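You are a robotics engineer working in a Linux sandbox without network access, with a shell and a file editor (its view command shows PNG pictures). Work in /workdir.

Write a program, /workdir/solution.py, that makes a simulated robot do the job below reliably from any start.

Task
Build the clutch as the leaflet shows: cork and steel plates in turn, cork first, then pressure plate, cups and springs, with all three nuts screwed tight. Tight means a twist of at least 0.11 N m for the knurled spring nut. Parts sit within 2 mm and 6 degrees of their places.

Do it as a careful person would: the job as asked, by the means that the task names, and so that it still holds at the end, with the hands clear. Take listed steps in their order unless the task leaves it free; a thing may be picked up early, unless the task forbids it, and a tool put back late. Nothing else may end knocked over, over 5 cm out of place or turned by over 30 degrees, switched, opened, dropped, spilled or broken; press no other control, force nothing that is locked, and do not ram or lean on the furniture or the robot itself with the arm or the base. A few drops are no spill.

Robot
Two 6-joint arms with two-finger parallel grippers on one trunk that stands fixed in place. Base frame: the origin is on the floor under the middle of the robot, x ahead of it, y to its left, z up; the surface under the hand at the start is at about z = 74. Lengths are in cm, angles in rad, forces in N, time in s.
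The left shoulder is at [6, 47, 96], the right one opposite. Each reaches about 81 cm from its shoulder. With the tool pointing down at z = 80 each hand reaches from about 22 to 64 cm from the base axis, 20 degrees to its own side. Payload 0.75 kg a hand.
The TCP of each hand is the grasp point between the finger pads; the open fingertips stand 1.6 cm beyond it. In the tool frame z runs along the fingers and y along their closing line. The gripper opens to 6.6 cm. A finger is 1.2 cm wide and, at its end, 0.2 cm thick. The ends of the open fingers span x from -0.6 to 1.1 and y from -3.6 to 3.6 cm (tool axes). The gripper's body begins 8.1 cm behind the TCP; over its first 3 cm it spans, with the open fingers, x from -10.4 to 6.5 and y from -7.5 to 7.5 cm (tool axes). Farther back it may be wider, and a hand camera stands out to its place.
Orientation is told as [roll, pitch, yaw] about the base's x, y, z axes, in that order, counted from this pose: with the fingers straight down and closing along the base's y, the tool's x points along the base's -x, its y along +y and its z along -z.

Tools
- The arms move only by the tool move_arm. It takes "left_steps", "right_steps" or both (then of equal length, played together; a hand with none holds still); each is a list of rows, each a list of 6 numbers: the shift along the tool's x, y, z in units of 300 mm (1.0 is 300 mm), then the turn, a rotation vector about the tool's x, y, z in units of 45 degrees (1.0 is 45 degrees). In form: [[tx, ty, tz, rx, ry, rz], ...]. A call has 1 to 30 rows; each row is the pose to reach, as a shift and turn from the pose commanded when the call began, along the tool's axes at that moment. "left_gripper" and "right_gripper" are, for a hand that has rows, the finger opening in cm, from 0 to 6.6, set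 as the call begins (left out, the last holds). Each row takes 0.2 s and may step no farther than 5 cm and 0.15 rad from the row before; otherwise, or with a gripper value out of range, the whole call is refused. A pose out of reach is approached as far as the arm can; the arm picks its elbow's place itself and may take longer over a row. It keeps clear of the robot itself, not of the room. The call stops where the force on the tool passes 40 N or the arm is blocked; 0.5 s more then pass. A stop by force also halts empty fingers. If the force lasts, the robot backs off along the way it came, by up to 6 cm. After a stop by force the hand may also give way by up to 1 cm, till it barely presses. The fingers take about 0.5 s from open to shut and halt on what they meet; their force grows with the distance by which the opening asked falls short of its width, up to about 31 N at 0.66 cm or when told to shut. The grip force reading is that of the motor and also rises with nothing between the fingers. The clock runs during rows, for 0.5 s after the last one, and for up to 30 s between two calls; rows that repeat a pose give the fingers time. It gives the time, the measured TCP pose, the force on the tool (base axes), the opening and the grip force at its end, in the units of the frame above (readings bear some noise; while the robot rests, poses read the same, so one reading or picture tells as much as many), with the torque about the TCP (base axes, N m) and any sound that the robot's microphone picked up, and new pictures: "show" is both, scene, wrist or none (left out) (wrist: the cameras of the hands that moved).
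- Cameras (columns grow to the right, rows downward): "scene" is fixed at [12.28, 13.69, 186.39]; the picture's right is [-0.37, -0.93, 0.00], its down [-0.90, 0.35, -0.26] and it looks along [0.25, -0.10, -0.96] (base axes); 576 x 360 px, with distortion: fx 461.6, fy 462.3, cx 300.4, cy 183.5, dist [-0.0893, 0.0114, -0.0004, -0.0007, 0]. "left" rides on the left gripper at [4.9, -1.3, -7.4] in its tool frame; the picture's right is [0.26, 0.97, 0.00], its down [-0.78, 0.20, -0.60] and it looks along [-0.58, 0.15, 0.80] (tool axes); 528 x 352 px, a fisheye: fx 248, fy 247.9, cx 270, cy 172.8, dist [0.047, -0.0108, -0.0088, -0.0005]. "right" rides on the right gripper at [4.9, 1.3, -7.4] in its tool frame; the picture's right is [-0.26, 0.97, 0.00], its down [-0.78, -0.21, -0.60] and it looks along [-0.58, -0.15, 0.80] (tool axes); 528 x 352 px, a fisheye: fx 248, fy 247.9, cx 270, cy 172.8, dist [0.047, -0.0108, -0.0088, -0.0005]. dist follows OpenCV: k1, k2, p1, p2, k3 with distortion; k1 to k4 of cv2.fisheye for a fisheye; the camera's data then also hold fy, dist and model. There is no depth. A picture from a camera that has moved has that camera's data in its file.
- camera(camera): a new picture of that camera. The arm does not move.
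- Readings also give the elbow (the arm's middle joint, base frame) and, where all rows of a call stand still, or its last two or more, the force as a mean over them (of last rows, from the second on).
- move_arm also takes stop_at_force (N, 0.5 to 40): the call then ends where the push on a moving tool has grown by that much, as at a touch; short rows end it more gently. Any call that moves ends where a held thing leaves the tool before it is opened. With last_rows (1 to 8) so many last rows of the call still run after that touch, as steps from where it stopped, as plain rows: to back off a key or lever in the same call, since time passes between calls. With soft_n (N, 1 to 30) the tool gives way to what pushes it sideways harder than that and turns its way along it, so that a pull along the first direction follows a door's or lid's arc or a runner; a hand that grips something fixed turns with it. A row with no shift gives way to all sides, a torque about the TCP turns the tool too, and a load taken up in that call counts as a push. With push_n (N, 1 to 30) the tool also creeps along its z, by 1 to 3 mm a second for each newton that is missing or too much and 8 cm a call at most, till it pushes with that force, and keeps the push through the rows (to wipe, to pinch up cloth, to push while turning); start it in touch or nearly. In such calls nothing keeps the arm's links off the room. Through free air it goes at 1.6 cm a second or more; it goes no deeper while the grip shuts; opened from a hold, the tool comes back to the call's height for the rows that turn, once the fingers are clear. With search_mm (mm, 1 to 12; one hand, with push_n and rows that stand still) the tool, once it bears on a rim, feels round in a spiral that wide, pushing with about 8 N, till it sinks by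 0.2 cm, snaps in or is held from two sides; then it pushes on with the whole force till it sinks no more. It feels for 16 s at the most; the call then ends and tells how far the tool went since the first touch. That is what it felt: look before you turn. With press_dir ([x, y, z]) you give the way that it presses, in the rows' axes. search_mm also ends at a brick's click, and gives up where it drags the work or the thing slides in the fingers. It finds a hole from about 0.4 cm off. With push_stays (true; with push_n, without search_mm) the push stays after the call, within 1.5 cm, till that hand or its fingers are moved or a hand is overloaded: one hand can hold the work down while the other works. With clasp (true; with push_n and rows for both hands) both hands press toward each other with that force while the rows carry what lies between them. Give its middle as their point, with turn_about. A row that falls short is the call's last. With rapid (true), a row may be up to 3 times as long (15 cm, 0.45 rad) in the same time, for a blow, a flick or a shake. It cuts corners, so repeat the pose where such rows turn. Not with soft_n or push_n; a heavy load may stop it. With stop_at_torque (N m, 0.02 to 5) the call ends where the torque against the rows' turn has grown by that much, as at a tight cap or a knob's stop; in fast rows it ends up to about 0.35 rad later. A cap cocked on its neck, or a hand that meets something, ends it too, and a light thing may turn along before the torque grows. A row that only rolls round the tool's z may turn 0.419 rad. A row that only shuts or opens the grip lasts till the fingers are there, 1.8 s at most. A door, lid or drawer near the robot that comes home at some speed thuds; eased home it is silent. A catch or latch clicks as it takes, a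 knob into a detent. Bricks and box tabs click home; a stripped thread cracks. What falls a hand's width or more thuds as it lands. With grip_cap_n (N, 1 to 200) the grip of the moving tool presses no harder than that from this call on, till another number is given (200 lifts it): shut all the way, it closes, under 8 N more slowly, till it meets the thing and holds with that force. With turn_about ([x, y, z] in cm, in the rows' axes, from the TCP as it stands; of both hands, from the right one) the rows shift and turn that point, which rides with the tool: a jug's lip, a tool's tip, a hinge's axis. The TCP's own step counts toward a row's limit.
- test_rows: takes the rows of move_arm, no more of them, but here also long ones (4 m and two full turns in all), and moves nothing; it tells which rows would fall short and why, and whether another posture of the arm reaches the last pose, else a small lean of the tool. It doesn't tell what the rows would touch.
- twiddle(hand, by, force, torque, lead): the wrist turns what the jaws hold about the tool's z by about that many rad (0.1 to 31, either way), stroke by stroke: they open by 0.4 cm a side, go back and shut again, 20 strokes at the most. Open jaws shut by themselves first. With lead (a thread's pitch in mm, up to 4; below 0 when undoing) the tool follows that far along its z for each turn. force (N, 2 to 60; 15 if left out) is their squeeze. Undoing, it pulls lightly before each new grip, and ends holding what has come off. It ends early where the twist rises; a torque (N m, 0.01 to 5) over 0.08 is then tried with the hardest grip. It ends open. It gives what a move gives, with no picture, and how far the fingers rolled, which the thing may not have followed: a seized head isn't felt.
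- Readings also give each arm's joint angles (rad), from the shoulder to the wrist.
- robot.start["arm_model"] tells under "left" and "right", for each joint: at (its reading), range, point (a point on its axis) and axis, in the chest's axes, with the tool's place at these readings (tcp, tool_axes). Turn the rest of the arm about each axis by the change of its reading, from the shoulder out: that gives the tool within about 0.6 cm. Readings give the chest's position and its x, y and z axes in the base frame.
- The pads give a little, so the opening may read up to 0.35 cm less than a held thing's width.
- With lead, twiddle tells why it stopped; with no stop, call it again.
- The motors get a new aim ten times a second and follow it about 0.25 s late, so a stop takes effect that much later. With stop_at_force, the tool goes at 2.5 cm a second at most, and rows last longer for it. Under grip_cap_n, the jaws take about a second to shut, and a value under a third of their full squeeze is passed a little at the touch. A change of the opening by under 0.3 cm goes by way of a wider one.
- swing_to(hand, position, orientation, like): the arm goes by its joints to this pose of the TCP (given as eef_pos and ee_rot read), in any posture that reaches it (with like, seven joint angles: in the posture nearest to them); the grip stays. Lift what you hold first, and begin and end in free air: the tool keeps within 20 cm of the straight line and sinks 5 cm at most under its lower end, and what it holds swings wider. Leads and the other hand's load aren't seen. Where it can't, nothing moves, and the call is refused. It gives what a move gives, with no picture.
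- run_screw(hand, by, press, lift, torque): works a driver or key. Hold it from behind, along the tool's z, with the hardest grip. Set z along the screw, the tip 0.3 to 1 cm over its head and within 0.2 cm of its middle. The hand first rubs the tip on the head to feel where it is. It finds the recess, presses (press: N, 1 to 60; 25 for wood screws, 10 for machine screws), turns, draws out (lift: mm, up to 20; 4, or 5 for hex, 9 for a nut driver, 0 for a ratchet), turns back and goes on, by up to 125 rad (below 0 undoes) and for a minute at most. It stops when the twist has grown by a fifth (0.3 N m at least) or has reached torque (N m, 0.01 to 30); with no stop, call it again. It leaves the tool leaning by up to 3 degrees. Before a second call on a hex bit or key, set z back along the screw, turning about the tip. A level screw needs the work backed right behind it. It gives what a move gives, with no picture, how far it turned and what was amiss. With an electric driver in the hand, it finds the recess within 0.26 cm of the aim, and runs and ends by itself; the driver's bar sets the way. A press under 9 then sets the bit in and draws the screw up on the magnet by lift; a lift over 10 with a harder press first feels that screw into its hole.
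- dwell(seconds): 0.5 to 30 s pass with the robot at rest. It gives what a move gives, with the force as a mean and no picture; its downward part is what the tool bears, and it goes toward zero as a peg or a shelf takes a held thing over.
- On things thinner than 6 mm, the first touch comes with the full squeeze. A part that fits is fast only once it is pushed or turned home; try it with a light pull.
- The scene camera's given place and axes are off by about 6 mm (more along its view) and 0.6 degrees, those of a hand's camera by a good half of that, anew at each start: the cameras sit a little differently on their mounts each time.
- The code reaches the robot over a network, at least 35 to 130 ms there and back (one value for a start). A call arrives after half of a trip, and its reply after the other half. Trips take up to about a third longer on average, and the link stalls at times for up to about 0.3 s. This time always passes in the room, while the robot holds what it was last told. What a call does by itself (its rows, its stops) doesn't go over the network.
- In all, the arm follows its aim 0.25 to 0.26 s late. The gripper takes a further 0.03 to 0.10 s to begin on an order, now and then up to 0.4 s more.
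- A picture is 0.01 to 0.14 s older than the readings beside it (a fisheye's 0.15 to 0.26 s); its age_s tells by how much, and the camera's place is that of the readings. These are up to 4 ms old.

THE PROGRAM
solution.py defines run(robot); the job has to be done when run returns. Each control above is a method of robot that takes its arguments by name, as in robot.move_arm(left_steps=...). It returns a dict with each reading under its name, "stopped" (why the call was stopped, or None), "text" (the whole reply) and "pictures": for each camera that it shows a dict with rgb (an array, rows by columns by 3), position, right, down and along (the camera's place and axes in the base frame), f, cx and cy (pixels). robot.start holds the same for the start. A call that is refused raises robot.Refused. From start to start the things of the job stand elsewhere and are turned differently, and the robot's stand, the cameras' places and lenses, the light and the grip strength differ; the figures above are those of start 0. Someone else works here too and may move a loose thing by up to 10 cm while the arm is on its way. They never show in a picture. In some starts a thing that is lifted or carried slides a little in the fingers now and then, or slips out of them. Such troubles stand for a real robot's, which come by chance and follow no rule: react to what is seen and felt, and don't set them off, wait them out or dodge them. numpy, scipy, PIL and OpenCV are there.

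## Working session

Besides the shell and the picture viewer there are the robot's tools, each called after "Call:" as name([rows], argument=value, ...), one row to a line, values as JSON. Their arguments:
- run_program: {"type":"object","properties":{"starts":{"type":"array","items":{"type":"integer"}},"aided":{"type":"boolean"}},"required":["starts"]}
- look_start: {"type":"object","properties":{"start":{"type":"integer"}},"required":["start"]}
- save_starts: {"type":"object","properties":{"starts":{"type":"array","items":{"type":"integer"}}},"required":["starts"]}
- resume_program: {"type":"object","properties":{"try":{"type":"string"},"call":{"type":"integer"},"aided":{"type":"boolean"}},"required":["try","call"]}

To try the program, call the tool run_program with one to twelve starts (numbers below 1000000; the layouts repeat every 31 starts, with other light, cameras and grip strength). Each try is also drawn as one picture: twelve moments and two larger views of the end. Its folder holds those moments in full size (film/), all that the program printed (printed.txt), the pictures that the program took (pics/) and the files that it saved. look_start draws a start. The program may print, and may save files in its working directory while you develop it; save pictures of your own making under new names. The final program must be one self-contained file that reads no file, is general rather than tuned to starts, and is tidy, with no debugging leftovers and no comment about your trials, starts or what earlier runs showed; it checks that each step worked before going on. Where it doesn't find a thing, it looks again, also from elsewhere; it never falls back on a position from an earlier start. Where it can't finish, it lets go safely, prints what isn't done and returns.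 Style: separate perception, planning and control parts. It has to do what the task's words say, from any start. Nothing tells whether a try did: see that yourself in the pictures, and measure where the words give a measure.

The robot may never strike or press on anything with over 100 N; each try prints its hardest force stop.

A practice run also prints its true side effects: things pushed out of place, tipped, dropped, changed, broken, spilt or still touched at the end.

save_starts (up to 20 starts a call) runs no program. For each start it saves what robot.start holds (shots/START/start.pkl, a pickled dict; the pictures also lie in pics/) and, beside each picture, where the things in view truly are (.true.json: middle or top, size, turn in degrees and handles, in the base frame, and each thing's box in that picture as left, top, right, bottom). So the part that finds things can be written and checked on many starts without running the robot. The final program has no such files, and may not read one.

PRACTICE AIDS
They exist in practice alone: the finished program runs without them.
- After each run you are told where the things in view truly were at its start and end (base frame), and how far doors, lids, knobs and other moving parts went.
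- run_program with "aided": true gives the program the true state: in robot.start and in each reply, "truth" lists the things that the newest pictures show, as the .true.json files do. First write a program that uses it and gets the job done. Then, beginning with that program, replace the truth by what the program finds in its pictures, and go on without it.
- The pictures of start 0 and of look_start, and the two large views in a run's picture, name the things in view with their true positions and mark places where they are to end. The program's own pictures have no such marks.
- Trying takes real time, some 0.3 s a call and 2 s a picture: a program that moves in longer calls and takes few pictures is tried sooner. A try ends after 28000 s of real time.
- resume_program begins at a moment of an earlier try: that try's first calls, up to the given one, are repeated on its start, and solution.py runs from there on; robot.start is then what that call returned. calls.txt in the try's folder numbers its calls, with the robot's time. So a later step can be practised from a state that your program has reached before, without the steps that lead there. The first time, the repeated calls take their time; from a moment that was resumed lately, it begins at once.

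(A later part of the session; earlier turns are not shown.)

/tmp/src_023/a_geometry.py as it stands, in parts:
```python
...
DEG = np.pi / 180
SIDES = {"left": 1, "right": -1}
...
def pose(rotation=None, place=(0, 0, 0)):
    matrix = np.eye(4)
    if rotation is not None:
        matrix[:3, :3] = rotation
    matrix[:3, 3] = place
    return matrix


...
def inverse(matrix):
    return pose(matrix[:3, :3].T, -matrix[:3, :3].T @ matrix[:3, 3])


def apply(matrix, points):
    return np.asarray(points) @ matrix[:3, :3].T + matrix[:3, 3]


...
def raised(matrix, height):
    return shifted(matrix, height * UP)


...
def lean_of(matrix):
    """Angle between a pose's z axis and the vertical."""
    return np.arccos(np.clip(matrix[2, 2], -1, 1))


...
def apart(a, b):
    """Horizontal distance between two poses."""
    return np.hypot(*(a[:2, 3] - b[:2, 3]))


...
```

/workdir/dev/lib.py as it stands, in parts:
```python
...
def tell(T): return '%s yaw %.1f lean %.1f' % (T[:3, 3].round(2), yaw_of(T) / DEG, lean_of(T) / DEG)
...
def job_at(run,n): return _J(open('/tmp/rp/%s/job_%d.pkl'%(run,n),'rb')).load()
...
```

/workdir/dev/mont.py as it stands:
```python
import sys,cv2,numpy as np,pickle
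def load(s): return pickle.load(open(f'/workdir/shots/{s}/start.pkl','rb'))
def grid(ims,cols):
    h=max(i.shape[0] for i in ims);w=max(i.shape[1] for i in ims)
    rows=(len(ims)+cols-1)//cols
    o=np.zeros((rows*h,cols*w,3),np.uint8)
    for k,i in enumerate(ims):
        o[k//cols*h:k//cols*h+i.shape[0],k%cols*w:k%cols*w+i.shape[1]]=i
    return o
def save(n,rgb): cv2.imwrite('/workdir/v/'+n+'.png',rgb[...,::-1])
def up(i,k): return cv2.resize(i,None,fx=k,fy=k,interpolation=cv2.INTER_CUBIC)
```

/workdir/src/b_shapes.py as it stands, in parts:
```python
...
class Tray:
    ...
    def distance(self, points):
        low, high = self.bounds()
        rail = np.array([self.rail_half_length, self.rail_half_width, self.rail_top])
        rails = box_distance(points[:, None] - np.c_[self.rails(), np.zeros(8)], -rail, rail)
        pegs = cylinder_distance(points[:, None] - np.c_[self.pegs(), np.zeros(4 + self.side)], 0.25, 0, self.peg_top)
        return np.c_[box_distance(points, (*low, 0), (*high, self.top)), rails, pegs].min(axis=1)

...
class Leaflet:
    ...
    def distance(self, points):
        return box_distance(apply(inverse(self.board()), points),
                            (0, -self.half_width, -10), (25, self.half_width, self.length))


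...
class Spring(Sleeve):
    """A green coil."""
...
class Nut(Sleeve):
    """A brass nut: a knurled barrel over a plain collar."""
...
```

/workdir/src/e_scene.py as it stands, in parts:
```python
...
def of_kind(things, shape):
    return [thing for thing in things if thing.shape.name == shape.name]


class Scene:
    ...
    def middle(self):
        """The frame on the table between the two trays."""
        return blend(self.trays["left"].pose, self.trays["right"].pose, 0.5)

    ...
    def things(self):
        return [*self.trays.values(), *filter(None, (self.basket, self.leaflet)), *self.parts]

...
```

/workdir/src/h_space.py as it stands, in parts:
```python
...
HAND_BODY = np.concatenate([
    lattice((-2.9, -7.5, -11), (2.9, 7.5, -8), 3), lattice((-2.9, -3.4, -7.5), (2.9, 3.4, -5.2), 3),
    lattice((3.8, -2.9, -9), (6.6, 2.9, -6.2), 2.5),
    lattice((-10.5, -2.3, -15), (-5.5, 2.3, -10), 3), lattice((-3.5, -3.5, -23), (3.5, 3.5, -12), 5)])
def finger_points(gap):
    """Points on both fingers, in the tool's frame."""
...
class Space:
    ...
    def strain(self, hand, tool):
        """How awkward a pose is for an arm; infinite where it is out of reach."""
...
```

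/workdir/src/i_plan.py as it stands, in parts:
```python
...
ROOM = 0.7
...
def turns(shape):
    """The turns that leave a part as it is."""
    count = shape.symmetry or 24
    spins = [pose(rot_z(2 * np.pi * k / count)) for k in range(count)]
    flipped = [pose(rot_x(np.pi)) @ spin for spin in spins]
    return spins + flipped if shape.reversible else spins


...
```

```bash
cd /workdir; for s in 69 83; do echo == $s; grep -v "edge\|  basket\|back \|hold \|spin\|turns\|pull\|after\|stops so far\|STOPPED" runs/024_start$s/notes.txt | tail -6 | cut -c1-200; done; grep "identify spring" runs/024_start69/notes.txt | cut -c1-200;  grep "identify nut" runs/024_start83/notes.txt | cut -c1-200; echo == 65; awk -F'[][]' '$2>=760 && $2<=935' runs/024_start65/notes.txt | grep -v "edge\|  basket\|spin\|turns\|pull\|after\|stops so far\|STOPPED\|there\|lined\|felt" | cut -c1-200; cat src/h_space.py; cat dev/p4.py
```

```text
== 69
[383] LAID spring hang -0.08 [-1.84 -1.04  6.07] yaw 0.0 lean 0.3 want [-1.83 -1.05  6.15] yaw 0.0 lean 0.0 0.37 64 ('TRUE', [48.2, 12.9, 80.2], -75.0, 0) ('TRUE', [49.3, 14.6, 78.3], 30.0, 0)
[383] SEAT spring sim 878 real 1861
[383] MOVE spring inf None None True [70.57 -8.24 76.77] yaw -0.0 lean 0.1
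[383] MAKE ROOM None
[383] IMPASSE the spring cannot be taken from where it lies
[384] END sim 893 real 1894 cpu 263 rss 326
== 83
[613] NUT DONE ('TRUE', [53.5, 31.3, 82.5], -156.0, 0) ('TRUE', [54.4, 29.4, 78.3], -95.0, 0)
[613] SEAT nut sim 1307 real 2661
[613] MOVE nut inf None None True [67.16 14.1  74.78] yaw 2.5 lean 90.3
[613] MAKE ROOM None
[613] IMPASSE the nut cannot be taken from where it lies
[614] END sim 1319 real 2678 cpu 282 rss 325
[27] identify spring cup [43.47 41.28 75.01] yaw 0.0 lean 0.0 0.55 66 ('TRUE', [42.6, 40.9, 75.0], 68.0, 0)
[28] identify spring cup [67.14  9.79 74.96] yaw -0.0 lean 0.1 0.62 80 ('TRUE', [66.0, 9.4, 75.0], 15.0, 0)
[29] identify spring cup [68.19 24.32 75.15] yaw -0.0 lean 0.2 0.65 78 ('TRUE', [67.3, 23.8, 75.0], -161.0, 0)
[34] identify spring [72.09 24.02 75.32] yaw 0.0 lean 0.2 0.52 100 ('TRUE', [70.7, 23.6, 75.5], -68.0, 0)
[36] identify spring [70.57 -8.24 76.77] yaw -0.0 lean 0.1 0.62 100 ('TRUE', [69.2, -8.7, 76.9], -91.0, 0)
[38] identify spring [59.5  26.33 76.9 ] yaw 0.0 lean 0.3 0.61 100 ('TRUE', [58.5, 25.9, 76.9], 177.0, 0)
[38] identify nut [67.16 14.1  74.78] yaw 2.5 lean 90.3 0.47 96 ('TRUE', [67.2, 14.1, 74.7], 92.0, 90)
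[39] identify nut [43.81 13.53 76.28] yaw -0.0 lean 0.1 0.66 94 ('TRUE', [42.4, 31.2, 74.8], -174.0, 0)
[40] identify nut [42.24 31.18 74.85] yaw 0.0 lean 0.1 0.63 92 ('TRUE', [42.4, 31.2, 74.8], -174.0, 0)
== 65
[764] gap 1.39 of 1.46 [-0.02 -0.09 -0.19 -0.  ]
[765] held [-0.07 -0.03  0.05 -0.15 -0.05  0.29] 0.70 36 gap 1.39 [ 45.52 -27.31  79.81] yaw -140.2 lean 88.9 ('TRUE', [50.7, 5.2, 82.5], 32.0, 0)
[766] held [ 0.01 -0.    0.01 -0.01 -0.07  0.03] 0.54 37 gap 1.39 [51.37  0.95 86.31] yaw 67.3 lean 1.5 ('TRUE', [50.7, 5.2, 82.5], 32.0, 0)
[766]   in basket [ 1.96 -1.2  12.37] yaw 150.0 lean 0.4
[768] held [-0.02  0.    0.01  0.02 -0.05 -0.03] 0.49 36 gap 1.39 [51.6   1.11 84.31] yaw 67.0 lean 0.8 ('TRUE', [50.7, 5.2, 82.5], 32.0, 0)
[768]   in basket [ 1.82 -0.92 10.37] yaw 149.8 lean 0.5
[768] SETBACK the basket is not where it was
[771] held [ 0.01 -0.    0.02 -0.    0.01  0.  ] 0.46 37 gap 1.39 [ 39.95 -12.2   80.53] yaw -29.9 lean 0.8 ('TRUE', [50.7, 5.2, 82.5], 32.0, 0)
[774] put miss [-0.07 -0.12 -0.08  0.  ]
[776] sight nut [ 40.02 -11.74  76.19] yaw -30.0 lean 0.1 0.56 98 [-0.07  0.03 -0.01] ('TRUE', [50.7, 5.2, 82.5], 32.0, 0)
[778] basket [51.86  2.96 74.33] yaw 90.8 lean 0.1 0.5274663589818916
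[778] MOVE nut 0.90 left 30 True [ 40.02 -11.74  76.19] yaw -30.0 lean 0.1
[779] sight nut [ 39.92 -11.68  76.3 ] yaw -30.0 lean 0.2 0.61 98 [-0.1   0.06  0.11] ('TRUE', [50.7, 5.2, 82.5], 32.0, 0)
[780] sight nut [ 39.94 -11.66  76.3 ] yaw -30.0 lean 0.3 0.60 100 [ 0.01  0.02 -0.01] ('TRUE', [50.7, 5.2, 82.5], 32.0, 0)
[784] gap 1.34 of 1.46 [ 0.01  0.04  0.04 -0.  ]
[785] held [-0.28  0.02 -0.01  0.67  0.26 -0.38] 0.58 64 gap 1.34 [ 40.25 -12.25  81.83] yaw -59.9 lean 1.0 ('TRUE', [50.7, 5.2, 82.5], 32.0, 0)
[786] held [ 0.   -0.   -0.02 -0.07 -0.27  0.04] 0.70 65 gap 1.34 [52.73  4.76 86.82] yaw -14.6 lean 0.2 ('TRUE', [50.7, 5.2, 82.5], 32.0, 0)
[786]   in basket [ 1.8  -0.63 12.83] yaw -105.7 lean 0.3
[788] held [ 0.01 -0.   -0.02 -0.02 -0.13  0.01] 0.69 65 gap 1.34 [53.16  4.79 84.13] yaw -13.8 lean 0.5 ('TRUE', [50.7, 5.2, 82.5], 32.0, 0)
[788]   in basket [ 1.8  -1.05 10.06] yaw -104.7 lean 0.6
[790] nut down [-0.01 -0.02  0.16  0.  ]
[792] nut turned [-0.5  -0.7   1.86  0.79] [0.03 0.01 0.  ]
[793] nut lifted [-0.05 -0.06 -1.2   0.  ]
[794] held [ 0.05 -0.   -0.03  0.13 -0.56 -0.08] 0.69 63 gap 1.34 [53.16  5.16 85.17] yaw -13.9 lean 0.8 ('TRUE', [50.7, 5.2, 82.5], 32.0, 0)
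[795] held [ 0.02 -0.   -0.02 -0.04  0.07  0.02] 0.74 63 gap 1.34 [53.08  4.69 84.27] yaw -13.9 lean 1.6 ('TRUE', [50.7, 5.2, 82.5], 32.0, 0)
[795]   in basket [ 1.71 -1.06 10.22] yaw -105.0 lean 1.4
[798] nut down [ 0.11 -0.1   0.28 -0.01]
[800] nut turned [-0.64  0.37  0.8   0.8 ] [0.04 0.03 0.05]
[801] nut lifted [-0.01 -0.07 -1.35  0.  ]
[802] held [ 0.03 -0.   -0.01 -0.32  0.26  0.18] 0.72 64 gap 1.34 [53.01  4.76 85.1 ] yaw -13.9 lean 0.2 ('TRUE', [50.7, 5.2, 82.5], 32.0, 0)
[803] held [ 0.01 -0.01 -0.01  0.04  0.2  -0.02] 0.71 64 gap 1.34 [53.14  4.51 84.56] yaw -14.2 lean 0.4 ('TRUE', [50.7, 5.2, 82.5], 32.0, 0)
[803]   in basket [ 1.55 -1.1  10.5 ] yaw -105.0 lean 0.4
[808] nut down [-0.03  0.01  0.03  0.  ]
[810] nut turned [-0.38  0.6   0.58  0.78] [-0.07 -0.04  0.24]
[811] nut lifted [ 0.09 -0.25 -0.94 -0.  ]
[812] held [ 0.05  0.    0.01  0.35  1.97 -0.2 ] 0.71 64 gap 1.34 [53.    4.81 85.2 ] yaw -13.8 lean 1.4 ('TRUE', [50.7, 5.2, 82.5], 32.0, 0)
[813] held [ 0.02 -0.   -0.02  0.01  0.34 -0.  ] 0.72 66 gap 1.34 [53.16  4.56 84.5 ] yaw -14.1 lean 1.3 ('TRUE', [50.7, 5.2, 82.5], 32.0, 0)
[813]   in basket [ 1.59 -1.13 10.43] yaw -105.0 lean 2.0
[816] nut down [0.04 0.08 0.02 0.  ]
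[818] nut turned [-0.33  0.71  0.67  0.79] [-0.09 -0.07  0.26]
[819] nut lifted [-0.05 -0.19 -1.2  -0.  ]
[820] held [ 0.12 -0.   -0.04  0.19  0.6  -0.12] 0.68 66 gap 1.34 [52.79  4.97 85.  ] yaw -13.8 lean 0.2 ('TRUE', [50.7, 5.2, 82.5], 32.0, 0)
[821] held [ 0.01 -0.   -0.02  0.   -0.01 -0.  ] 0.65 66 gap 1.34 [53.06  4.65 84.43] yaw -14.1 lean 0.8 ('TRUE', [50.7, 5.2, 82.5], 32.0, 0)
[821]   in basket [ 1.8  -0.91 10.51] yaw -105.4 lean 1.2
[824] nut down [ 0.12 -0.12  0.26 -0.  ]
[826] nut turned [-0.6  -0.3   1.36  0.79] [-0.02 -0.02  0.04]
[827] nut lifted [ 0.09 -0.12 -1.23  0.01]
[827] SETBACK the nut's thread did not catch
[829] held [ 0.04 -0.01  0.03 -0.06  0.51  0.04] 0.61 69 gap 1.34 [49.46 20.88 80.8 ] yaw 15.5 lean 0.5 ('TRUE', [50.7, 5.2, 82.5], 41.0, 0)
[831] put miss [ 0.12  0.04 -0.12  0.01]
[833] sight nut [49.21 20.83 76.29] yaw 15.0 lean 0.1 0.55 100 [-0.   -0.16  0.09] ('TRUE', [50.7, 5.2, 82.5], 41.0, 0)
[833] MOVE nut 0.66 left 22 True [49.21 20.83 76.29] yaw 15.0 lean 0.1
[834] sight nut [49.1  20.94 76.25] yaw 15.0 lean 0.1 0.63 96 [-0.11  0.1  -0.04] ('TRUE', [50.7, 5.2, 82.5], 41.0, 0)
[835] sight nut [49.11 20.97 76.24] yaw 15.0 lean 0.1 0.63 100 [ 0.02  0.03 -0.  ] ('TRUE', [50.7, 5.2, 82.5], 41.0, 0)
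[840] gap 1.38 of 1.46 [-0.07 -0.02  0.04 -0.  ]
[841] held [-0.14  0.01  0.07 -0.24  0.99  0.1 ] 0.76 66 gap 1.38 [49.21 21.15 80.75] yaw -14.6 lean 1.3 ('TRUE', [50.7, 5.2, 82.5], 41.0, 0)
[842] held [ 0.02  0.    0.    0.07 -0.09 -0.03] 0.63 66 gap 1.38 [53.3   5.02 86.62] yaw -43.3 lean 0.6 ('TRUE', [50.7, 5.2, 82.5], 41.0, 0)
[842]   in basket [ 2.24 -1.37 12.63] yaw -135.2 lean 0.3
[844] held [ 0.01  0.01 -0.03 -0.06 -0.04  0.03] 0.68 66 gap 1.38 [53.01  4.61 83.85] yaw -43.1 lean 1.0 ('TRUE', [50.7, 5.2, 82.5], 41.0, 0)
[844]   in basket [ 1.75 -0.99  9.81] yaw -134.4 lean 0.8
[846] nut down [-0.04 -0.05  0.15  0.  ]
[848] nut turned [-0.21  0.29  1.51  0.78] [-0.01  0.01  0.05]
[849] nut lifted [ 0.08 -0.19 -0.88 -0.01]
[850] held [ 0.23 -0.01 -0.13  0.04  2.01 -0.02] 0.70 70 gap 1.37 [52.96  4.69 85.52] yaw -43.7 lean 1.5 ('TRUE', [50.7, 5.2, 82.5], 42.0, 0)
[851] held [ 0.01  0.   -0.01  0.05  0.19 -0.02] 0.66 71 gap 1.37 [53.03  4.63 84.14] yaw -43.8 lean 1.7 ('TRUE', [50.7, 5.2, 82.5], 42.0, 0)
[851]   in basket [ 1.72 -1.   10.09] yaw -134.9 lean 1.9
[853] nut down [ 0.07 -0.05 -0.07  0.  ]
[855] nut turned [-0.13 -0.4   1.61  0.79] [0.05 0.   0.03]
[856] nut lifted [-0.1  -0.03 -1.48  0.  ]
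[857] held [ 0.02  0.   -0.    0.23  0.48 -0.11] 0.69 70 gap 1.37 [52.93  4.8  85.16] yaw -43.6 lean 0.7 ('TRUE', [50.7, 5.2, 82.5], 42.0, 0)
[858] held [-0.    0.    0.   -0.04 -0.05  0.02] 0.66 71 gap 1.37 [53.08  4.76 84.17] yaw -43.9 lean 0.5 ('TRUE', [50.7, 5.2, 82.5], 42.0, 0)
[858]   in basket [ 1.86 -1.04 10.13] yaw -135.1 lean 0.6
[860] nut down [0.11 0.01 0.1  0.  ]
[862] nut turned [-0.24 -0.09  1.84  0.79] [-0.04 -0.01  0.07]
[863] nut lifted [-0.04 -0.19 -1.04 -0.  ]
[864] held [ 0.   -0.01  0.02  0.04 -0.06 -0.02] 0.66 70 gap 1.36 [53.19  4.54 85.45] yaw -43.9 lean 0.7 ('TRUE', [50.7, 5.2, 82.5], 42.0, 0)
[865] held [ 0.    0.01 -0.01 -0.1  -0.04  0.05] 0.64 71 gap 1.37 [53.17  4.82 83.97] yaw -43.5 lean 0.3 ('TRUE', [50.7, 5.2, 82.5], 42.0, 0)
[865]   in basket [ 1.95 -1.13  9.91] yaw -134.7 lean 0.2
[869] nut down [-0.    0.02 -0.01  0.  ]
[871] nut turned [-0.16  0.08  1.56  0.79] [0.04 0.02 0.09]
[872] nut lifted [ 0.07 -0.09 -1.06  0.  ]
[873] held [ 0.02 -0.01  0.02  0.32  1.27 -0.15] 0.63 71 gap 1.37 [53.3   4.59 85.52] yaw -43.4 lean 0.9 ('TRUE', [50.7, 5.2, 82.5], 42.0, 0)
[874] held [ 0.01  0.01 -0.01 -0.09  0.13  0.05] 0.66 72 gap 1.37 [53.06  4.74 83.97] yaw -43.5 lean 1.9 ('TRUE', [50.7, 5.2, 82.5], 42.0, 0)
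[874]   in basket [ 1.83 -1.02  9.9 ] yaw -134.6 lean 2.0
[875] nut down [ 0.02  0.02 -0.02  0.  ]
[877] nut turned [-0.12 -0.22  1.62  0.79] [0.   0.01 0.03]
[878] nut lifted [-0.06 -0.11 -1.25  0.  ]
[878] SETBACK the nut's thread did not catch
[880] held [ 0.02 -0.01  0.03 -0.07  0.23  0.04] 0.68 74 gap 1.37 [49.46 20.78 80.92] yaw -0.0 lean 0.6 ('TRUE', [50.7, 5.2, 82.5], 42.0, 0)
[883] put miss [-0.   -0.05  0.02 -0.  ]
[885] sight nut [49.29 21.06 76.27] yaw -0.0 lean 0.1 0.60 98 [-0.04 -0.03  0.07] ('TRUE', [50.7, 5.2, 82.5], 42.0, 0)
[885] MOVE nut 1.17 left 36 True [49.29 21.06 76.27] yaw -0.0 lean 0.1
[886] sight nut [49.26 21.06 76.27] yaw -0.0 lean 0.1 0.58 100 [-0.03 -0.   -0.  ] ('TRUE', [50.7, 5.2, 82.5], 42.0, 0)
[887] sight nut [49.28 21.06 76.25] yaw -0.0 lean 0.1 0.51 98 [ 0.01 -0.   -0.02] ('TRUE', [50.7, 5.2, 82.5], 42.0, 0)
[892] gap 1.37 of 1.46 [ 0.07 -0.1   0.03 -0.  ]
[893] held [-0.07  0.02  0.1   0.45  0.72 -0.33] 0.56 70 gap 1.37 [49.33 21.21 80.7 ] yaw 44.9 lean 0.9 ('TRUE', [50.7, 5.2, 82.5], 42.0, 0)
[894] held [ 0.   -0.    0.01 -0.15 -0.09  0.11] 0.71 69 gap 1.37 [52.95  4.74 86.56] yaw 16.1 lean 0.4 ('TRUE', [50.7, 5.2, 82.5], 42.0, 0)
[894]   in basket [ 1.75 -0.91 12.51] yaw -75.0 lean 0.7
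[896] held [-0.   -0.01  0.01  0.   -0.1  -0.  ] 0.62 69 gap 1.37 [53.04  4.81 83.94] yaw 16.0 lean 0.6 ('TRUE', [50.7, 5.2, 82.5], 42.0, 0)
[896]   in basket [ 1.77 -1.04  9.83] yaw -74.9 lean 0.4
[897] nut down [-0.01 -0.23  0.06 -0.01]
[899] nut turned [0.55 0.36 2.05 0.8 ] [ 1.32 -0.06  1.62]
[900] nut lifted [ 0.22 -0.25 -0.03 -0.  ]
[904]   back [-0.06  0.55 -5.47  0.02] ('TRUE', [50.2, 5.9, 82.5], 36.0, 0) ('TRUE', [51.1, 4.0, 78.3], -96.0, 0)
[910]   hold [ 0.31 -0.3   0.22  0.  ] gap 0.0 lean 10
[912] SETBACK the fingers missed the nut on its stud
[914]   back [ 0.02  0.31 -3.36  0.  ] ('TRUE', [50.2, 5.9, 82.5], 36.0, 0) ('TRUE', [51.1, 4.0, 78.3], -96.0, 0)
[922]   hold [ 0.78  0.58 -0.66  0.02] gap 0.01 lean 10
[924] SETBACK the fingers missed the nut on its stud
[926]   back [ 0.31  0.14 -2.39  0.01] ('TRUE', [50.1, 6.1, 82.5], 37.0, 0) ('TRUE', [50.9, 4.2, 78.3], -95.0, 0)
[933]   hold [ 0.73 -0.66  0.06  0.01] gap 0.01 lean 10
[935] SETBACK the fingers missed the nut on its stud
# --------------------------------------------------------------------------
# Planning: where a hand can be, and how it gets there
# --------------------------------------------------------------------------

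def lattice(low, high, spacing):
    """Points on the faces of a box."""
    axes = [np.linspace(a, b, 2 + int((b - a) / spacing)) for a, b in zip(low, high)]
    points = np.array(list(itertools.product(*axes)))
    return points[box_distance(points, low, high) > -1e-6]


HAND_BODY = np.concatenate([
    lattice((-2.9, -7.5, -11), (2.9, 7.5, -8), 3), lattice((-2.9, -3.4, -7.5), (2.9, 3.4, -5.2), 3),
    lattice((3.8, -2.9, -9), (6.6, 2.9, -6.2), 2.5),
    lattice((-10.5, -2.3, -15), (-5.5, 2.3, -10), 3), lattice((-3.5, -3.5, -23), (3.5, 3.5, -12), 5)])


def finger_points(gap):
    """Points on both fingers, in the tool's frame."""
    shape, points = Fingertips(gap), []
    for side, rise in itertools.product((-1, 1), (0, 0.3, 0.7, 1.1, 1.5, 2, 2.6, 3.3, 4, 5, 6.5)):
        corners = shape.corners(side, rise)
        points += list(np.linspace(corners[::2], corners[1::2], 5))
    return np.concatenate(points)


def pointing(yaw, lean=0.0, toward=0.0):
    """A tool's rotation: its camera looks along yaw, and its fingers lean off the vertical toward a heading."""
    return rot_z(toward) @ rot_y(-lean) @ rot_z(yaw - toward) @ DOWNWARD


class Space:
    """Knows which poses the arms reach and how far these keep from the things on the table."""

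    LOW = np.array([-2.0, -1.2, 0.2, -1.9, 0.17, -2.8])
    HIGH = np.array([2.0, 1.39, 2.75, 1.9, 2.12, 2.8])
    STAND_CORNERS = np.array([(18.3, 79.5), (13.0, 84.5)])

    def __init__(self, scene):
        self.scene, self.calibration = scene, scene.calibration

    def bearing(self, hand, point):
        offset = point - self.calibration.linkage[hand].shoulder
        return np.arctan2(offset[1], offset[0])

    def strain(self, hand, tool):
        """How awkward a pose is for an arm; infinite where it is out of reach."""
        joints = self.calibration.joints(hand, tool)
        room = np.minimum(joints - self.LOW, self.HIGH - joints)
        if room.min() < 0:
            return np.inf
        stretch = np.interp(joints[2], (0.2, 0.3, 0.45), (2.5, 0.9, 0))
        return np.sum(np.maximum(0.3 - room, 0)) + stretch + 0.08 * joints[3] ** 2 + 0.03 * joints[5] ** 2

    def gaps(self, points, ignore=(), enough=3.0):
        """The distance from each point to the robot's stand, the table and the things on it, as far as it matters."""
        stand = (points[:, None, ::2] - self.STAND_CORNERS).max(axis=2).min(axis=1)
        gaps = np.minimum(np.minimum(points[:, 2] - TABLE, stand), enough)
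        for thing in self.scene.things():
            if thing not in ignore:
                near = np.linalg.norm(points - thing.pose[:3, 3], axis=1) < thing.shape.size + enough
                if near.any():
                    gaps[near] = np.minimum(gaps[near], thing.shape.distance(apply(inverse(thing.pose), points[near])))
        return gaps

    def clearance(self, points, ignore=()):
        return self.gaps(points, ignore).min()

    def view(self, hand, target, distance, spin=0.0, slant=0.0):
        """The cost and the pose of a free hand that sees a target, at about this turn of the wrist and slant."""
        bearing, points = self.bearing(hand, target), np.r_[HAND_BODY, finger_points(6.6)]
        eye, sight = self.calibration.lens(hand)[:3, 3], unit(np.array([-0.33, 0.09 * SIDES[hand], 1.0]))
        options = []
        for lean, twist, back in itertools.product(np.arange(-14, 56, 7) * DEG, np.arange(-4, 5) * 0.65, (0, 4, 8)):
            rotation = pointing(bearing + spin + twist, lean, bearing)
            tool = pose(rotation, target - rotation @ (eye + (distance + back) * sight))
            amiss = abs(np.arccos(-(rotation @ sight)[2]) - slant) + 0.3 * min(abs(twist), 1) + 0.05 * back
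            options.append((self.strain(hand, tool) + amiss, tool))
        best = (np.inf, None)
        for cost, tool in sorted(options, key=first):
            if cost < best[0] and self.clearance(apply(tool, points)) > 2:
                line_of_sight = target + np.arange(3, 11)[:, None] * unit(apply(tool, eye) - target)
                best = min(best, (cost + 0.4 * max(1.5 - self.clearance(line_of_sight), 0), tool), key=first)
        return best

    def route(self, hand, start, goal, points):
        """Joint readings that lead from one posture to another, high enough for points that ride with the tool."""
        ends = [self.calibration.tool(hand, joints) for joints in (start, goal)]
        needed = min([2.0] + [self.clearance(apply(tool, points)) - 0.3 for tool in ends])
        best = (-np.inf, None)
        for level in (0, 84, 88, 92, 97, 103):
            corners = [self.calibration.joints(hand, raised(tool, level - tool[2, 3]), 0.35)
                       for tool in ends if level > tool[2, 3]]
            corners = [np.clip(joints, self.LOW, self.HIGH) for joints in corners] + [goal]
            least = min(self.clearance(apply(self.calibration.tool(hand, joints), points))
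                        for a, b in zip([start] + corners, corners)
                        for joints in np.linspace(a, b, 3 + int(np.abs(b - a) @ [20, 20, 12, 8, 8, 4])))
            if least >= needed:
                return corners
            best = max(best, (least, corners), key=first)
        return best[1]


from p1 import *
def draw(sc,pl,extra=[]):
    im=np.full((560,1000,3),235,np.uint8);k=9
    P=lambda p:(int(500-(p[1]-10)*k),int(540-(p[0]-25)*k))
    for t in sc.trays.values():
        for q in apply(t.pose,t.shape.edges(None)[0]): cv2.circle(im,P(q),1,(90,90,90),-1)
        for r in t.shape.rests(): cv2.drawMarker(im,P(apply(t.pose,(*r,0))),(0,0,0),0,6)
    for q in apply(sc.basket.pose,rectangle((-7.6,-6.8),(7.6,6.8),0,20)[0]): cv2.circle(im,P(q),1,(0,0,200),-1)
    for p in sc.parts: cv2.circle(im,P(p.pose[:3,3]),int(k*(p.shape.outer if isinstance(p.shape,Plate) else 1)),{'co':(170,110,40),'st':(100,100,120),'pr':(230,0,0),'sp':(0,150,0),'nu':(200,170,0)}[p.shape.name[:2]],2)
    for y in (47,-47): cv2.circle(im,P((6,y)),int(59.5*k),(0,160,160),1);cv2.circle(im,P((6,y)),int(70*k),(160,200,200),1)
    for q,c in extra: cv2.circle(im,P(q),3,c,-1)
    return im
if __name__=='__main__':
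    ims=[]
    for s in map(int,sys.argv[1:]):
        sc=scene_of(s);pl=Planner(sc,Space(sc));sc.parts.remove(pl and min(of_kind(sc.parts,CorkPlate),key=lambda p:pl.to_seat(p,seats(Basket())[0]).cost))
        p=of_kind(sc.parts,SteelPlate)[0];st=pl.stations(p)
        ims.append(label(draw(sc,pl,[(q[:3,3],(255,0,255) if c==0 else (0,0,255)) for c,q in st]+[(q[:3,3]+(.5,.5,0),(0,200,0)) for c,q in pl.handy(st,list(SIDES),5)]),str(s)))
    save('a',grid(ims,2))
```

```bash
cd /workdir/dev; n69=$(grep "MOVE spring inf" ../runs/024_start69/notes.txt | tail -1 | sed 's/\[\([0-9]*\)\].*/\1/'); n83=$(grep "MOVE nut inf" ../runs/024_start83/notes.txt | tail -1 | sed 's/\[\([0-9]*\)\].*/\1/'); echo $n69 $n83; (python3 rp.py 024_start69 $n69; python3 rp.py 024_start62 528 533 534 535 536 539 555 690 ) > /tmp/a.txt 2>&1 & (python3 rp.py 024_start83 $n83;python3 rp.py 024_start65 760 790 800 840 ) > /tmp/b.txt 2>&1 & sleep 1; sed -n 1,150p ../src/c_vision.py; cat ../src/m_survey.py
```

```text
383 613
# --------------------------------------------------------------------------
# Perception: pictures, and fitting shapes to them
# --------------------------------------------------------------------------

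Fit = namedtuple("Fit", "pose information support count")
WIDE_SPREADS = (8, 6, 5, 4, 3, 2, 1.5, 1, 0.8)


class Picture:
    """One picture of a hand's fisheye camera, taken from the pose `camera`."""

    def __init__(self, data, camera):
        self.camera = camera
        self.focal = np.array([data["f"], data["fy"]], np.float32)
        self.centre = np.array([data["cx"], data["cy"]], np.float32)
        self.lens = [float(k) for k in data["dist"]]
        self.colour = cv2.GaussianBlur(data["rgb"].astype(np.float32), (0, 0), 0.5)
        self.slope_x = cv2.Scharr(self.colour, -1, 1, 0, scale=1 / 32)
        self.slope_y = cv2.Scharr(self.colour, -1, 0, 1, scale=1 / 32)
        lit = (data["rgb"].max(axis=2) > 12).astype(np.uint8)
        rim = cv2.convexHull(cv2.findNonZero(cv2.erode(lit, np.ones((3, 3), np.uint8))))
        self.free = cv2.fillConvexPoly(np.zeros_like(lit), rim, 1)
        self.free = cv2.erode(self.free, np.ones((5, 5), np.uint8), borderValue=0)
        grain = np.linalg.norm(self.slope_x, axis=2)[self.free > 0]
        self.faint = max(3.0, 3.0 * np.percentile(grain, 40))
        self.directions = {}

    def distorted(self, angle):
        square, k = angle * angle, self.lens
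        return 1 + square * (k[0] + square * (k[1] + square * (k[2] + square * k[3])))

    def pixels(self, points):
        """Pixels of points given in the camera's frame."""
        radius = np.hypot(points[..., 0], points[..., 1]) + 1e-9
        angle = np.minimum(np.arctan2(radius, points[..., 2]), 1.35)
        return points[..., :2] * (angle * self.distorted(angle) / radius)[..., None] * self.focal + self.centre

    def project(self, points):
        """Pixels of points given in the base frame."""
        return self.pixels(apply(inverse(self.camera), points))

    def rays(self, pixels):
        """Directions of pixels in the base frame."""
        flat = (np.asarray(pixels, float) - self.centre) / self.focal
        radius = np.linalg.norm(flat, axis=-1) + 1e-9
        angle = radius
        for _ in range(6):
            angle = radius / self.distorted(np.minimum(angle, 1.35))
        rays = np.concatenate([flat * (np.sin(angle) / radius)[..., None], np.cos(angle)[..., None]], -1)
        return rays @ self.camera[:3, :3].T

    def on_level(self, pixels, height):
        """Where pixels lie if they show something at this height."""
        rays = self.rays(pixels)
        length = (height - self.camera[2, 3]) / np.minimum(rays[..., 2], -1e-3)
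        return self.camera[:3, 3] + rays * length[..., None]

    def eye_in(self, frame):
        return apply(inverse(frame), self.camera[:3, 3])

    def hide(self, hull, margin=3):
        """Leaves out what a convex body, given by its corners in the base frame, covers."""
        share = np.linspace(0, 1, 4)[:, None, None, None]
        points = hull[None, :, None] * share + hull[None, None, :] * (1 - share)
        outline = cv2.convexHull(np.round(self.project(points.reshape(-1, 3))).astype(np.int32))
        cv2.fillConvexPoly(self.free, outline, 0)
        cv2.polylines(self.free, [outline], True, 0, 2 * margin)

    def shows(self, pixels):
        return sample(self.free, pixels, cv2.INTER_NEAREST) > 0

    def edge_directions(self, blur):
        if blur not in self.directions:
            self.directions[blur] = edge_directions(self.slope_x, self.slope_y, self.free, self.faint, blur)
        return self.directions[blur]


class LevelView:
    """A patch of a picture laid out on a level plane: rows run along x, columns along y."""

    def __init__(self, picture, centre, reach, pitch):
        count = int(reach / pitch)
        steps = np.arange(-count, count + 1, dtype=np.float32) * pitch
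        self.points = np.stack(np.broadcast_arrays(
            centre[0] + steps[:, None], centre[1] + steps[None, :], np.float32(centre[2])), -1).astype(np.float32)
        pixels = picture.project(self.points)
        self.pitch, self.faint = pitch, picture.faint
        self.free = picture.shows(pixels).astype(np.float32)
        sight = picture.camera[:3, 3] - self.points
        distance = np.linalg.norm(sight, axis=2)
        self.clear = (self.free > 0) & (distance < 48) & (sight[..., 2] > 0.55 * distance)
        shrink = pitch * picture.focal[0] / np.linalg.norm(picture.camera[:3, 3] - centre)
        self.colour = sample(cv2.GaussianBlur(picture.colour, (0, 0), 0.3 * shrink + 0.1), pixels)

    def matches(self, outline, yaws, blur, count):
        """The poses at which a flat line drawing best matches the picture's edges."""
        field = edge_directions(cv2.Scharr(self.colour, -1, 0, 1, scale=1 / 32),
                                cv2.Scharr(self.colour, -1, 1, 0, scale=1 / 32),
                                self.free, self.faint, blur / self.pitch)
        layers = [np.ascontiguousarray(field[..., 0]), np.ascontiguousarray(field[..., 1]), self.free]
        scores = []
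        for yaw in yaws:
            points, tangents = (rows @ rot_z(yaw).T for rows in outline)
            cells = np.round(points[:, :2] / self.pitch).astype(int)
            half = np.abs(cells).max(axis=0)
            stencil = np.zeros((3, *(2 * half + 1)), np.float32)
            x, y = tangents[:, 0], tangents[:, 1]
            for layer, values in zip(stencil, (y * y - x * x, -2 * x * y, 1)):
                np.add.at(layer, tuple((cells + half).T), values)
            even, odd, shown = (cv2.filter2D(layer, -1, kernel, borderType=cv2.BORDER_CONSTANT)
                                for layer, kernel in zip(layers, stencil))
            scores.append((even + odd) / (shown + 0.4 * len(points)))
        best, which = np.max(scores, axis=0), np.argmax(scores, axis=0)
        return [(best[cell], flat_pose(*self.points[cell], yaws[which[cell]]))
                for cell in peaks_of(best, max(2.4 * blur, 0.7) / self.pitch, count)]

    def blobs(self, tints):
        """For each tint, how much each place is a small spot of it that stands out on all sides."""
        tones = tones_of(cv2.GaussianBlur(self.colour, (0, 0), 0.25 / self.pitch))
        contrast = np.inf
        for angle in np.arange(8) * np.pi / 8:
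            shift = np.round(1.7 * heading(angle)[:2] / self.pitch).astype(int)
            sides = [np.linalg.norm(tones - np.roll(tones, side * shift, (0, 1)), axis=2) for side in (-1, 1)]
            contrast = np.minimum(contrast, 0.7 * np.minimum(*sides) + 0.3 * np.maximum(*sides))
        return np.array([np.where(self.clear, contrast * likeness(tones, tint), np.nan) for tint in tints], np.float32)


def tones_of(colour):
    """Lightness, redness and yellowness; the last two do not change with the light's strength."""
    red, green, blue = np.moveaxis(np.log(colour + 15), -1, 0)
    return np.stack([0.5 * green, 1.5 * (red - green), green - blue], -1)


def likeness(tones, tint):
    """How well tones lie within a range of redness and yellowness."""
    excess = tones[..., 1:] - np.clip(tones[..., 1:], *np.float32(tint))
    return np.exp(-np.sum(excess ** 2, axis=-1) / (2 * 0.14 ** 2))


def peaks_of(scores, radius, count):
    """The cells of the highest local maxima."""
    peaks = np.argwhere(scores >= cv2.dilate(scores, disc(radius).astype(np.uint8)))
    return [tuple(cell) for cell in peaks[np.argsort(-scores[tuple(peaks.T)])][:count]]


def median_of(maps):
    """The median of some maps where they are not NaN, played down where few are."""
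    ranked, count = np.sort(maps, axis=0), np.isfinite(maps).sum(axis=0)
    middle = np.take_along_axis(ranked, np.array([np.maximum(count - 1, 0) // 2, count // 2]), 0).mean(axis=0)
    return np.nan_to_num(middle * count / (count + 0.5)).astype(np.float32)
# --------------------------------------------------------------------------
# Control: looking the table over
# --------------------------------------------------------------------------

class Surveyor:
    """Finds the things on the table."""

    # Targets ahead of the table's middle and toward the hand's own side, distances, and turns of the wrist.
    TRAY_VIEWS = [(0, 29, 36, 0.0), (-12, 38, 30, -0.7), (0, 29, 28, -1.6), (0, 29, 28, 1.6)]
    TABLE_VIEWS = [(12, 42, 28, 0.7), (15, 22, 28, 0.0), (14, 4, 28, -0.5), (0, 10, 28, 0.0),
                   (-13, 2, 28, 0.5), (-15, 20, 28, 0.0)]
    EDGE_VIEWS = [(x, y, 22, spin) for x, spin in ((-17, 0.9), (17, -0.9)) for y in (42, 28, 14, 2)[::-x // 17]]

    def __init__(self, worker):
        self.worker, self.scene, self.refuted = worker, worker.scene, []

    def views(self, hand, views, offset=(0, 0)):
        """Looks at places on the table one after the other, and yields the shots."""
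        side = SIDES[hand]
        for x, y, distance, spin in views:
            target = apply(self.scene.middle(), (x + offset[0], side * (y + offset[1]), 1))
            if self.worker.look(target, distance, side * spin, hands=[hand]):
                yield self.worker.arm.shot()

    def find_tray(self, hand):
        if self.scene.spot_tray(self.worker.arms[hand].shot()):
            return
        for x, y in itertools.product((42, 52), (0, -14, 14)):
            if self.worker.look((x, 10 + 32 * SIDES[hand] + y, TABLE), 38, hands=[hand]):
                if self.scene.spot_tray(self.worker.arm.shot()):
                    return
        raise Setback("the %s tray was not found" % hand)

    def find_basket(self):
        for offset, hand in itertools.product(((0, 0), (-8, 0), (4, 8)), SIDES):
            for _ in self.views(hand, [(0, 0, 34, 0.0)], offset):
                if self.scene.spot_basket(self.worker.picture(), self.scene.middle()[:3, 3], 18):
                    return
        raise Setback("the basket was not found")

    def find_leaflet(self):
        for x, hand in itertools.product((-12, -18), SIDES):
            tool = self.scene.middle() @ pose(pointing(0, 15 * DEG), (x, 10 * SIDES[hand], 28))
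            if np.isfinite(self.worker.space.strain(hand, tool)):
                self.worker.use(hand)
                self.worker.go(tool, **SEE)
                if self.scene.spot_leaflet(self.worker.picture()):
                    return

    def survey(self):
        """Calibrates both arms while they look the table over, and gives their shots."""
        scene, shots = self.scene, []
        for hand in SIDES:
            self.find_tray(hand)
        scene.leaflet = Thing(Leaflet(), scene.middle() @ flat_pose(15, 0, 0))
        for hand in SIDES:
            for views in (self.TRAY_VIEWS, self.TABLE_VIEWS):
                for shot in self.views(hand, views):
                    scene.calibrate(shot)
                    shots.append(shot)
                if not scene.basket:
                    self.find_basket()
                    self.find_leaflet()
        scene.calibration.solve(3)
        return shots

    def take_stock(self):
        """Finds the furniture of the job, and as many of the parts as lie in plain view."""
        scene, shots = self.scene, self.survey()
        for shape, hand in ((PressurePlate(), "right"), (SteelPlate(), "right"), (CorkPlate(), "left")):
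            own = [shot for shot in shots if shot.hand == hand][:len(self.TRAY_VIEWS)]
            self.check(shape, scene.suspect_plates(own, shape, scene.trays[hand].pose[:3, 3], 14), 5)
        shapes = [Cup(), Nut(), Spring()]
        for shape, suspects in zip(shapes, scene.suspect_sleeves(shots, shapes, scene.middle()[:3, 3], 54)):
            self.check(shape, suspects)

    def check(self, shape, suspects, most=8):
        """Takes a close look at places that seem to show a part, as long as one of its kind is missing."""
        scene, is_plate = self.scene, isinstance(shape, Plate)
        ranked = [(score * 0.5 ** self.letdowns(shape, place), place) for score, place in suspects]
        for score, place in sorted(ranked, key=first, reverse=True)[:most]:
            letdowns = self.letdowns(shape, place)
            if scene.missing(shape) <= 0 or not scene.is_new(shape, place) or letdowns > 2:
                continue
            note('suspect', shape.name, '%.2f' % score, tell(place))
            found = place
            if not (is_plate and score > 0.55):
                picture = self.worker.look(place[:3, 3], shape.close_look, (0, 1.4, -1.4)[letdowns], 0 if is_plate else 0.45)
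                found = scene.identify(picture, shape, place) if picture else None
            if found is not None and scene.is_new(shape, found):
                scene.parts.append(Thing(shape, found))
            else:
                self.refuted.append(Thing(shape, place))

    def letdowns(self, shape, place):
        """How often a close look at a place did not show a kind of part."""
        return sum(apart(place, other.pose) < 1.2 for other in of_kind(self.refuted, shape))

    def check_shots(self, shots, shape, centre, reach, most):
        """Follows up what some shots seem to show of a kind of part; tells whether one more was found."""
        scene, before = self.scene, self.scene.missing(shape)
        if shots:
            self.check(shape, scene.suspect_plates(shots, shape, centre, reach) if isinstance(shape, Plate)
                       else scene.suspect_sleeves(shots, [shape], centre, reach)[0], most)
        return scene.missing(shape) < before

    def follow_lead(self, lead):
        """Looks for a part round the place where it was last seen."""
        shots, centre = [], np.array([*lead.pose[:2, 3], TABLE + Tray.top])
        for spin, distance in ((0, 26), (1.4, 26), (-1.4, 32)):
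            if self.worker.look(centre, distance, spin, 0.25):
                shots.append(self.worker.arm.shot())
                if self.check_shots(shots, lead.shape, centre, distance - 11, 1 + len(shots)):
                    return True
        return False

    def follow_leads(self):
        while self.scene.leads:
            self.follow_lead(self.scene.leads.pop())

    def search(self, shape):
        """Looks the whole table over for a kind of part, from new places each time."""
        for offset, views in (((0, 0), self.EDGE_VIEWS), ((2, -3), self.TRAY_VIEWS + self.TABLE_VIEWS),
                              ((-3, 5), self.EDGE_VIEWS + self.TRAY_VIEWS)):
            for hand in SIDES:
                centre = apply(self.scene.middle(), (0, 24 * SIDES[hand], 0))
                if self.check_shots(list(self.views(hand, views, offset)), shape, centre, 32, 5):
                    return True
        return False
```

```bash
cd /workdir/dev; cat > v4.py <<'E'
import pickle,glob,numpy as np,sys,re
for d in sorted(glob.glob('/workdir/runs/%s*'%sys.argv[1])):
    f=open(d+'/log.pkl','rb');n=0;prev=None;out=[]
    N=[(int(l[1:l.index(']')]),l.split()[1]+l.split()[2][:3]) for l in open(d+'/notes.txt') if ' SEAT ' in l]
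    while True:
        try: name,kw,r=pickle.load(f)
        except EOFError: break
        for t in (r.get('truth') or []) if isinstance(r,dict) else []:
            if 'basket' in t['name']:
                v=np.r_[t['centre'][:2],t['yaw']]
                if prev is None: prev=v
                if np.hypot(*(v-prev)[:2])>.35 or abs(v-prev)[2]>2.5:
                    out.append('%d(%s) %s'%(n,[b for a,b in [(0,'SEAT')]+N if a<n][-1][4:],(v-prev).round(1)));prev=v
        n+=1
    print(d[-2:],' | '.join(out))
    print('     ',[l.strip()[:60] for l in open(d+'/notes.txt') if 'SETBACK the basket' in l])
E
python3 v4.py 024; grep -h "  basket" ../runs/024*/notes.txt | awk '{print $3}' | sort -n | awk '{a[NR]=$1} END{print NR,a[1],a[int(NR*.002)],a[int(NR*.01)],a[int(NR*.05)],a[int(NR*.5)]}'; grep -B3 "SETBACK the basket" ../runs/024*/notes.txt | grep "  basket" | cut -c1-170
```

```text
62 625(nut) [-0.3  0.4  1. ]
      []
65 493(nut) [-0.2  0.3  0. ] | 899(nut) [-0.4  0.5 -5. ] | 903(nut) [-0.3  0.2 -2. ]
      ['[768] SETBACK the basket is not where it was']
66 218(ste) [-0.4  0.2 -3. ] | 532(nut) [-0.4  0.1 -1. ]
      ['[271] SETBACK the basket is not where it was']
69 311(spr) [-0.4  0.2  2. ] | 312(spr) [-1.2  0.3  1. ] | 313(spr) [-1.6  0.3  0. ]
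      []
71 550(nut) [-0.3  0.3  2. ]
      []
78 365(spr) [-1.1  1.1  0. ] | 366(spr) [-0.3  0.3  1. ] | 435(nut) [-0.2  0.3  1. ] | 665(nut) [-0.6  0.4 -2. ]
      []
79 
      []
83 420(nut) [-0.3  0.2  1. ] | 553(nut) [-0.3  0.2  2. ]
      []
86 443(nut) [-0.4  0.4  0. ] | 708(nut) [-0.4  0.3  0. ] | 721(nut) [-0.8  0.2 -4. ]
      ['[683] SETBACK the basket is not where it was']
89 
      []
92 776(nut) [-0.6  0.3 -3. ] | 788(nut) [-0.4  0.  -2. ] | 804(nut) [-0.5  0.2 -2. ]
      ['[737] SETBACK the basket is not where it was']
1123 0.19 0.20 0.29 0.41 0.55
../runs/024_start65/notes.txt-[768]   basket 0.31 263 [51.92  3.34 73.93] yaw -82.0 lean 1.7 ('TRUE', [51.8, 3.4, 78.3], -88.0, 0)
../runs/024_start66/notes.txt-[271]   basket 0.34 100 [47.51 24.   73.95] yaw 102.3 lean 1.1 ('TRUE', [46.6, 24.3, 78.3], 105.0, 0)
../runs/024_start86/notes.txt-[683]   basket 0.31 138 [49.5  18.53 73.87] yaw -80.6 lean 0.3 ('TRUE', [50.1, 18.4, 78.3], -88.0, 0)
../runs/024_start92/notes.txt-[737]   basket 0.29 267 [50.31 13.52 73.98] yaw -87.4 lean 1.8 ('TRUE', [50.2, 13.3, 78.3], -89.0, 0)
```

```bash
sleep 420; cat /tmp/a.txt /tmp/b.txt; pgrep -f rp.py
```

```text
Cannot go on: the spring cannot be taken from where it lies
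saved 383
saved 528
Setback: the nut is not where it was
saved 533
saved 534
saved 535
Setback: the nut is not where it was
saved 536
saved 539
saved 555
Setback: stopped in row 1 (left hand): the force on the tool passed its limit at 43 N (the readings are from after the stop); the commanded pose is now the measured one
Cannot go on: the nut cannot be taken from where it lies
saved 690
Setback: the pressure plate is not where it was
Cannot go on: the nut cannot be taken from where it lies
saved 613
Setback: the cork plate does not go down
Setback: the pressure plate is not where it was
saved 760
Setback: the basket is not where it was
saved 790
saved 800
Setback: the nut's thread did not catch
saved 840
```

```bash
cd /workdir/dev; cat > v5.py <<'E'
from lib import *
def why(run,n,shape):
    j=job_at(run,n);sc,pl=j.scene,j.planner
    part=of_kind(sc.parts,shape)[-1];print(run,tell(part.pose),'axis',part.pose[:3,2],'rel middle',apply(inverse(sc.middle()),part.pose[:3,3]),'leaflet',tell(sc.leaflet.pose),'shunned',len(pl.shunned))
    for t in sc.trays.values(): print('  tray rel',apply(inverse(t.pose),part.pose[:3,3]))
    print('  dist to shoulders',[round(apart(part.pose,pose(None,a.shoulder)),1) for a in sc.calibration.linkage.values()])
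    for ways in (holds,end_holds):
      for hand in SIDES:
        rows=[]
        for hold in ways(part.shape):
            for t in turns(part.shape):
                tool=part.pose@t@hold.tool
                if tool[2,2]>-.3: continue
                rc=max(j.worker.space.strain(hand,tool),0);rh=j.worker.space.strain(hand,raised(tool,4.5))
                if np.isfinite(rc):
                    P=apply(tool,HAND_BODY);G={th.shape.name:th.shape.distance(apply(inverse(th.pose),P)).min() for th in sc.things() if th is not part};G['table']=P[:,2].min()-74
                    F=apply(tool,finger_points(hold.width+ROOM));H={th.shape.name:th.shape.distance(apply(inverse(th.pose),F)).min() for th in sc.things() if th is not part};H['table']=F[:,2].min()-74
                    b=min(G,key=G.get);f=min(H,key=H.get)
                    rows.append((-min(G[b]-.15,H[f]+.35),'hold %d tool lean %.0f roll %.0f strain %.1f %.1f body %s %.2f fingers %s %.2f'%(round(hold.lean/DEG),180-lean_of(tool)/DEG,np.arcsin(tool[2,1])/DEG,rc,rh,b,G[b],f,H[f])))
        for r in sorted(rows)[:4]: print('   ',ways.__name__,hand,r[1])
why('024_start69',383,Spring());why('024_start83',613,Nut());why('024_start62',690,Nut())
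E
python3 v5.py
```

```text
024_start69 [70.57 -8.24 76.77] yaw -0.0 lean 0.1 axis [-0.  0.  1.] rel middle [ 11.06 -22.6    2.77] leaflet [77.81  6.23 74.  ] yaw 6.3 lean 0.0 shunned 0
  tray rel [ 11.14 -53.2    2.77]
  tray rel [11.04  7.99  2.77]
  dist to shoulders [np.float64(85.0), np.float64(75.3)]
024_start83 [67.16 14.1  74.78] yaw 2.5 lean 90.3 axis [ 1.    0.04 -0.  ] rel middle [ 13.23 -16.06   0.78] leaflet [71.44 33.06 74.  ] yaw -2.7 lean 0.0 shunned 1
  tray rel [ 11.53 -48.66   0.78]
  tray rel [15.88 16.47  0.78]
  dist to shoulders [np.float64(69.5), np.float64(86.4)]
024_start62 [59.28 -6.79 74.71] yaw 77.6 lean 90.0 axis [0.21 0.98 0.  ] rel middle [ 16.09 -15.01   0.71] leaflet [60.14 15.28 74.  ] yaw 0.1 lean 0.0 shunned 3
  tray rel [ 16.42 -46.37   0.71]
  tray rel [14.97 16.34  0.71]
  dist to shoulders [np.float64(75.7), np.float64(66.8)]
```

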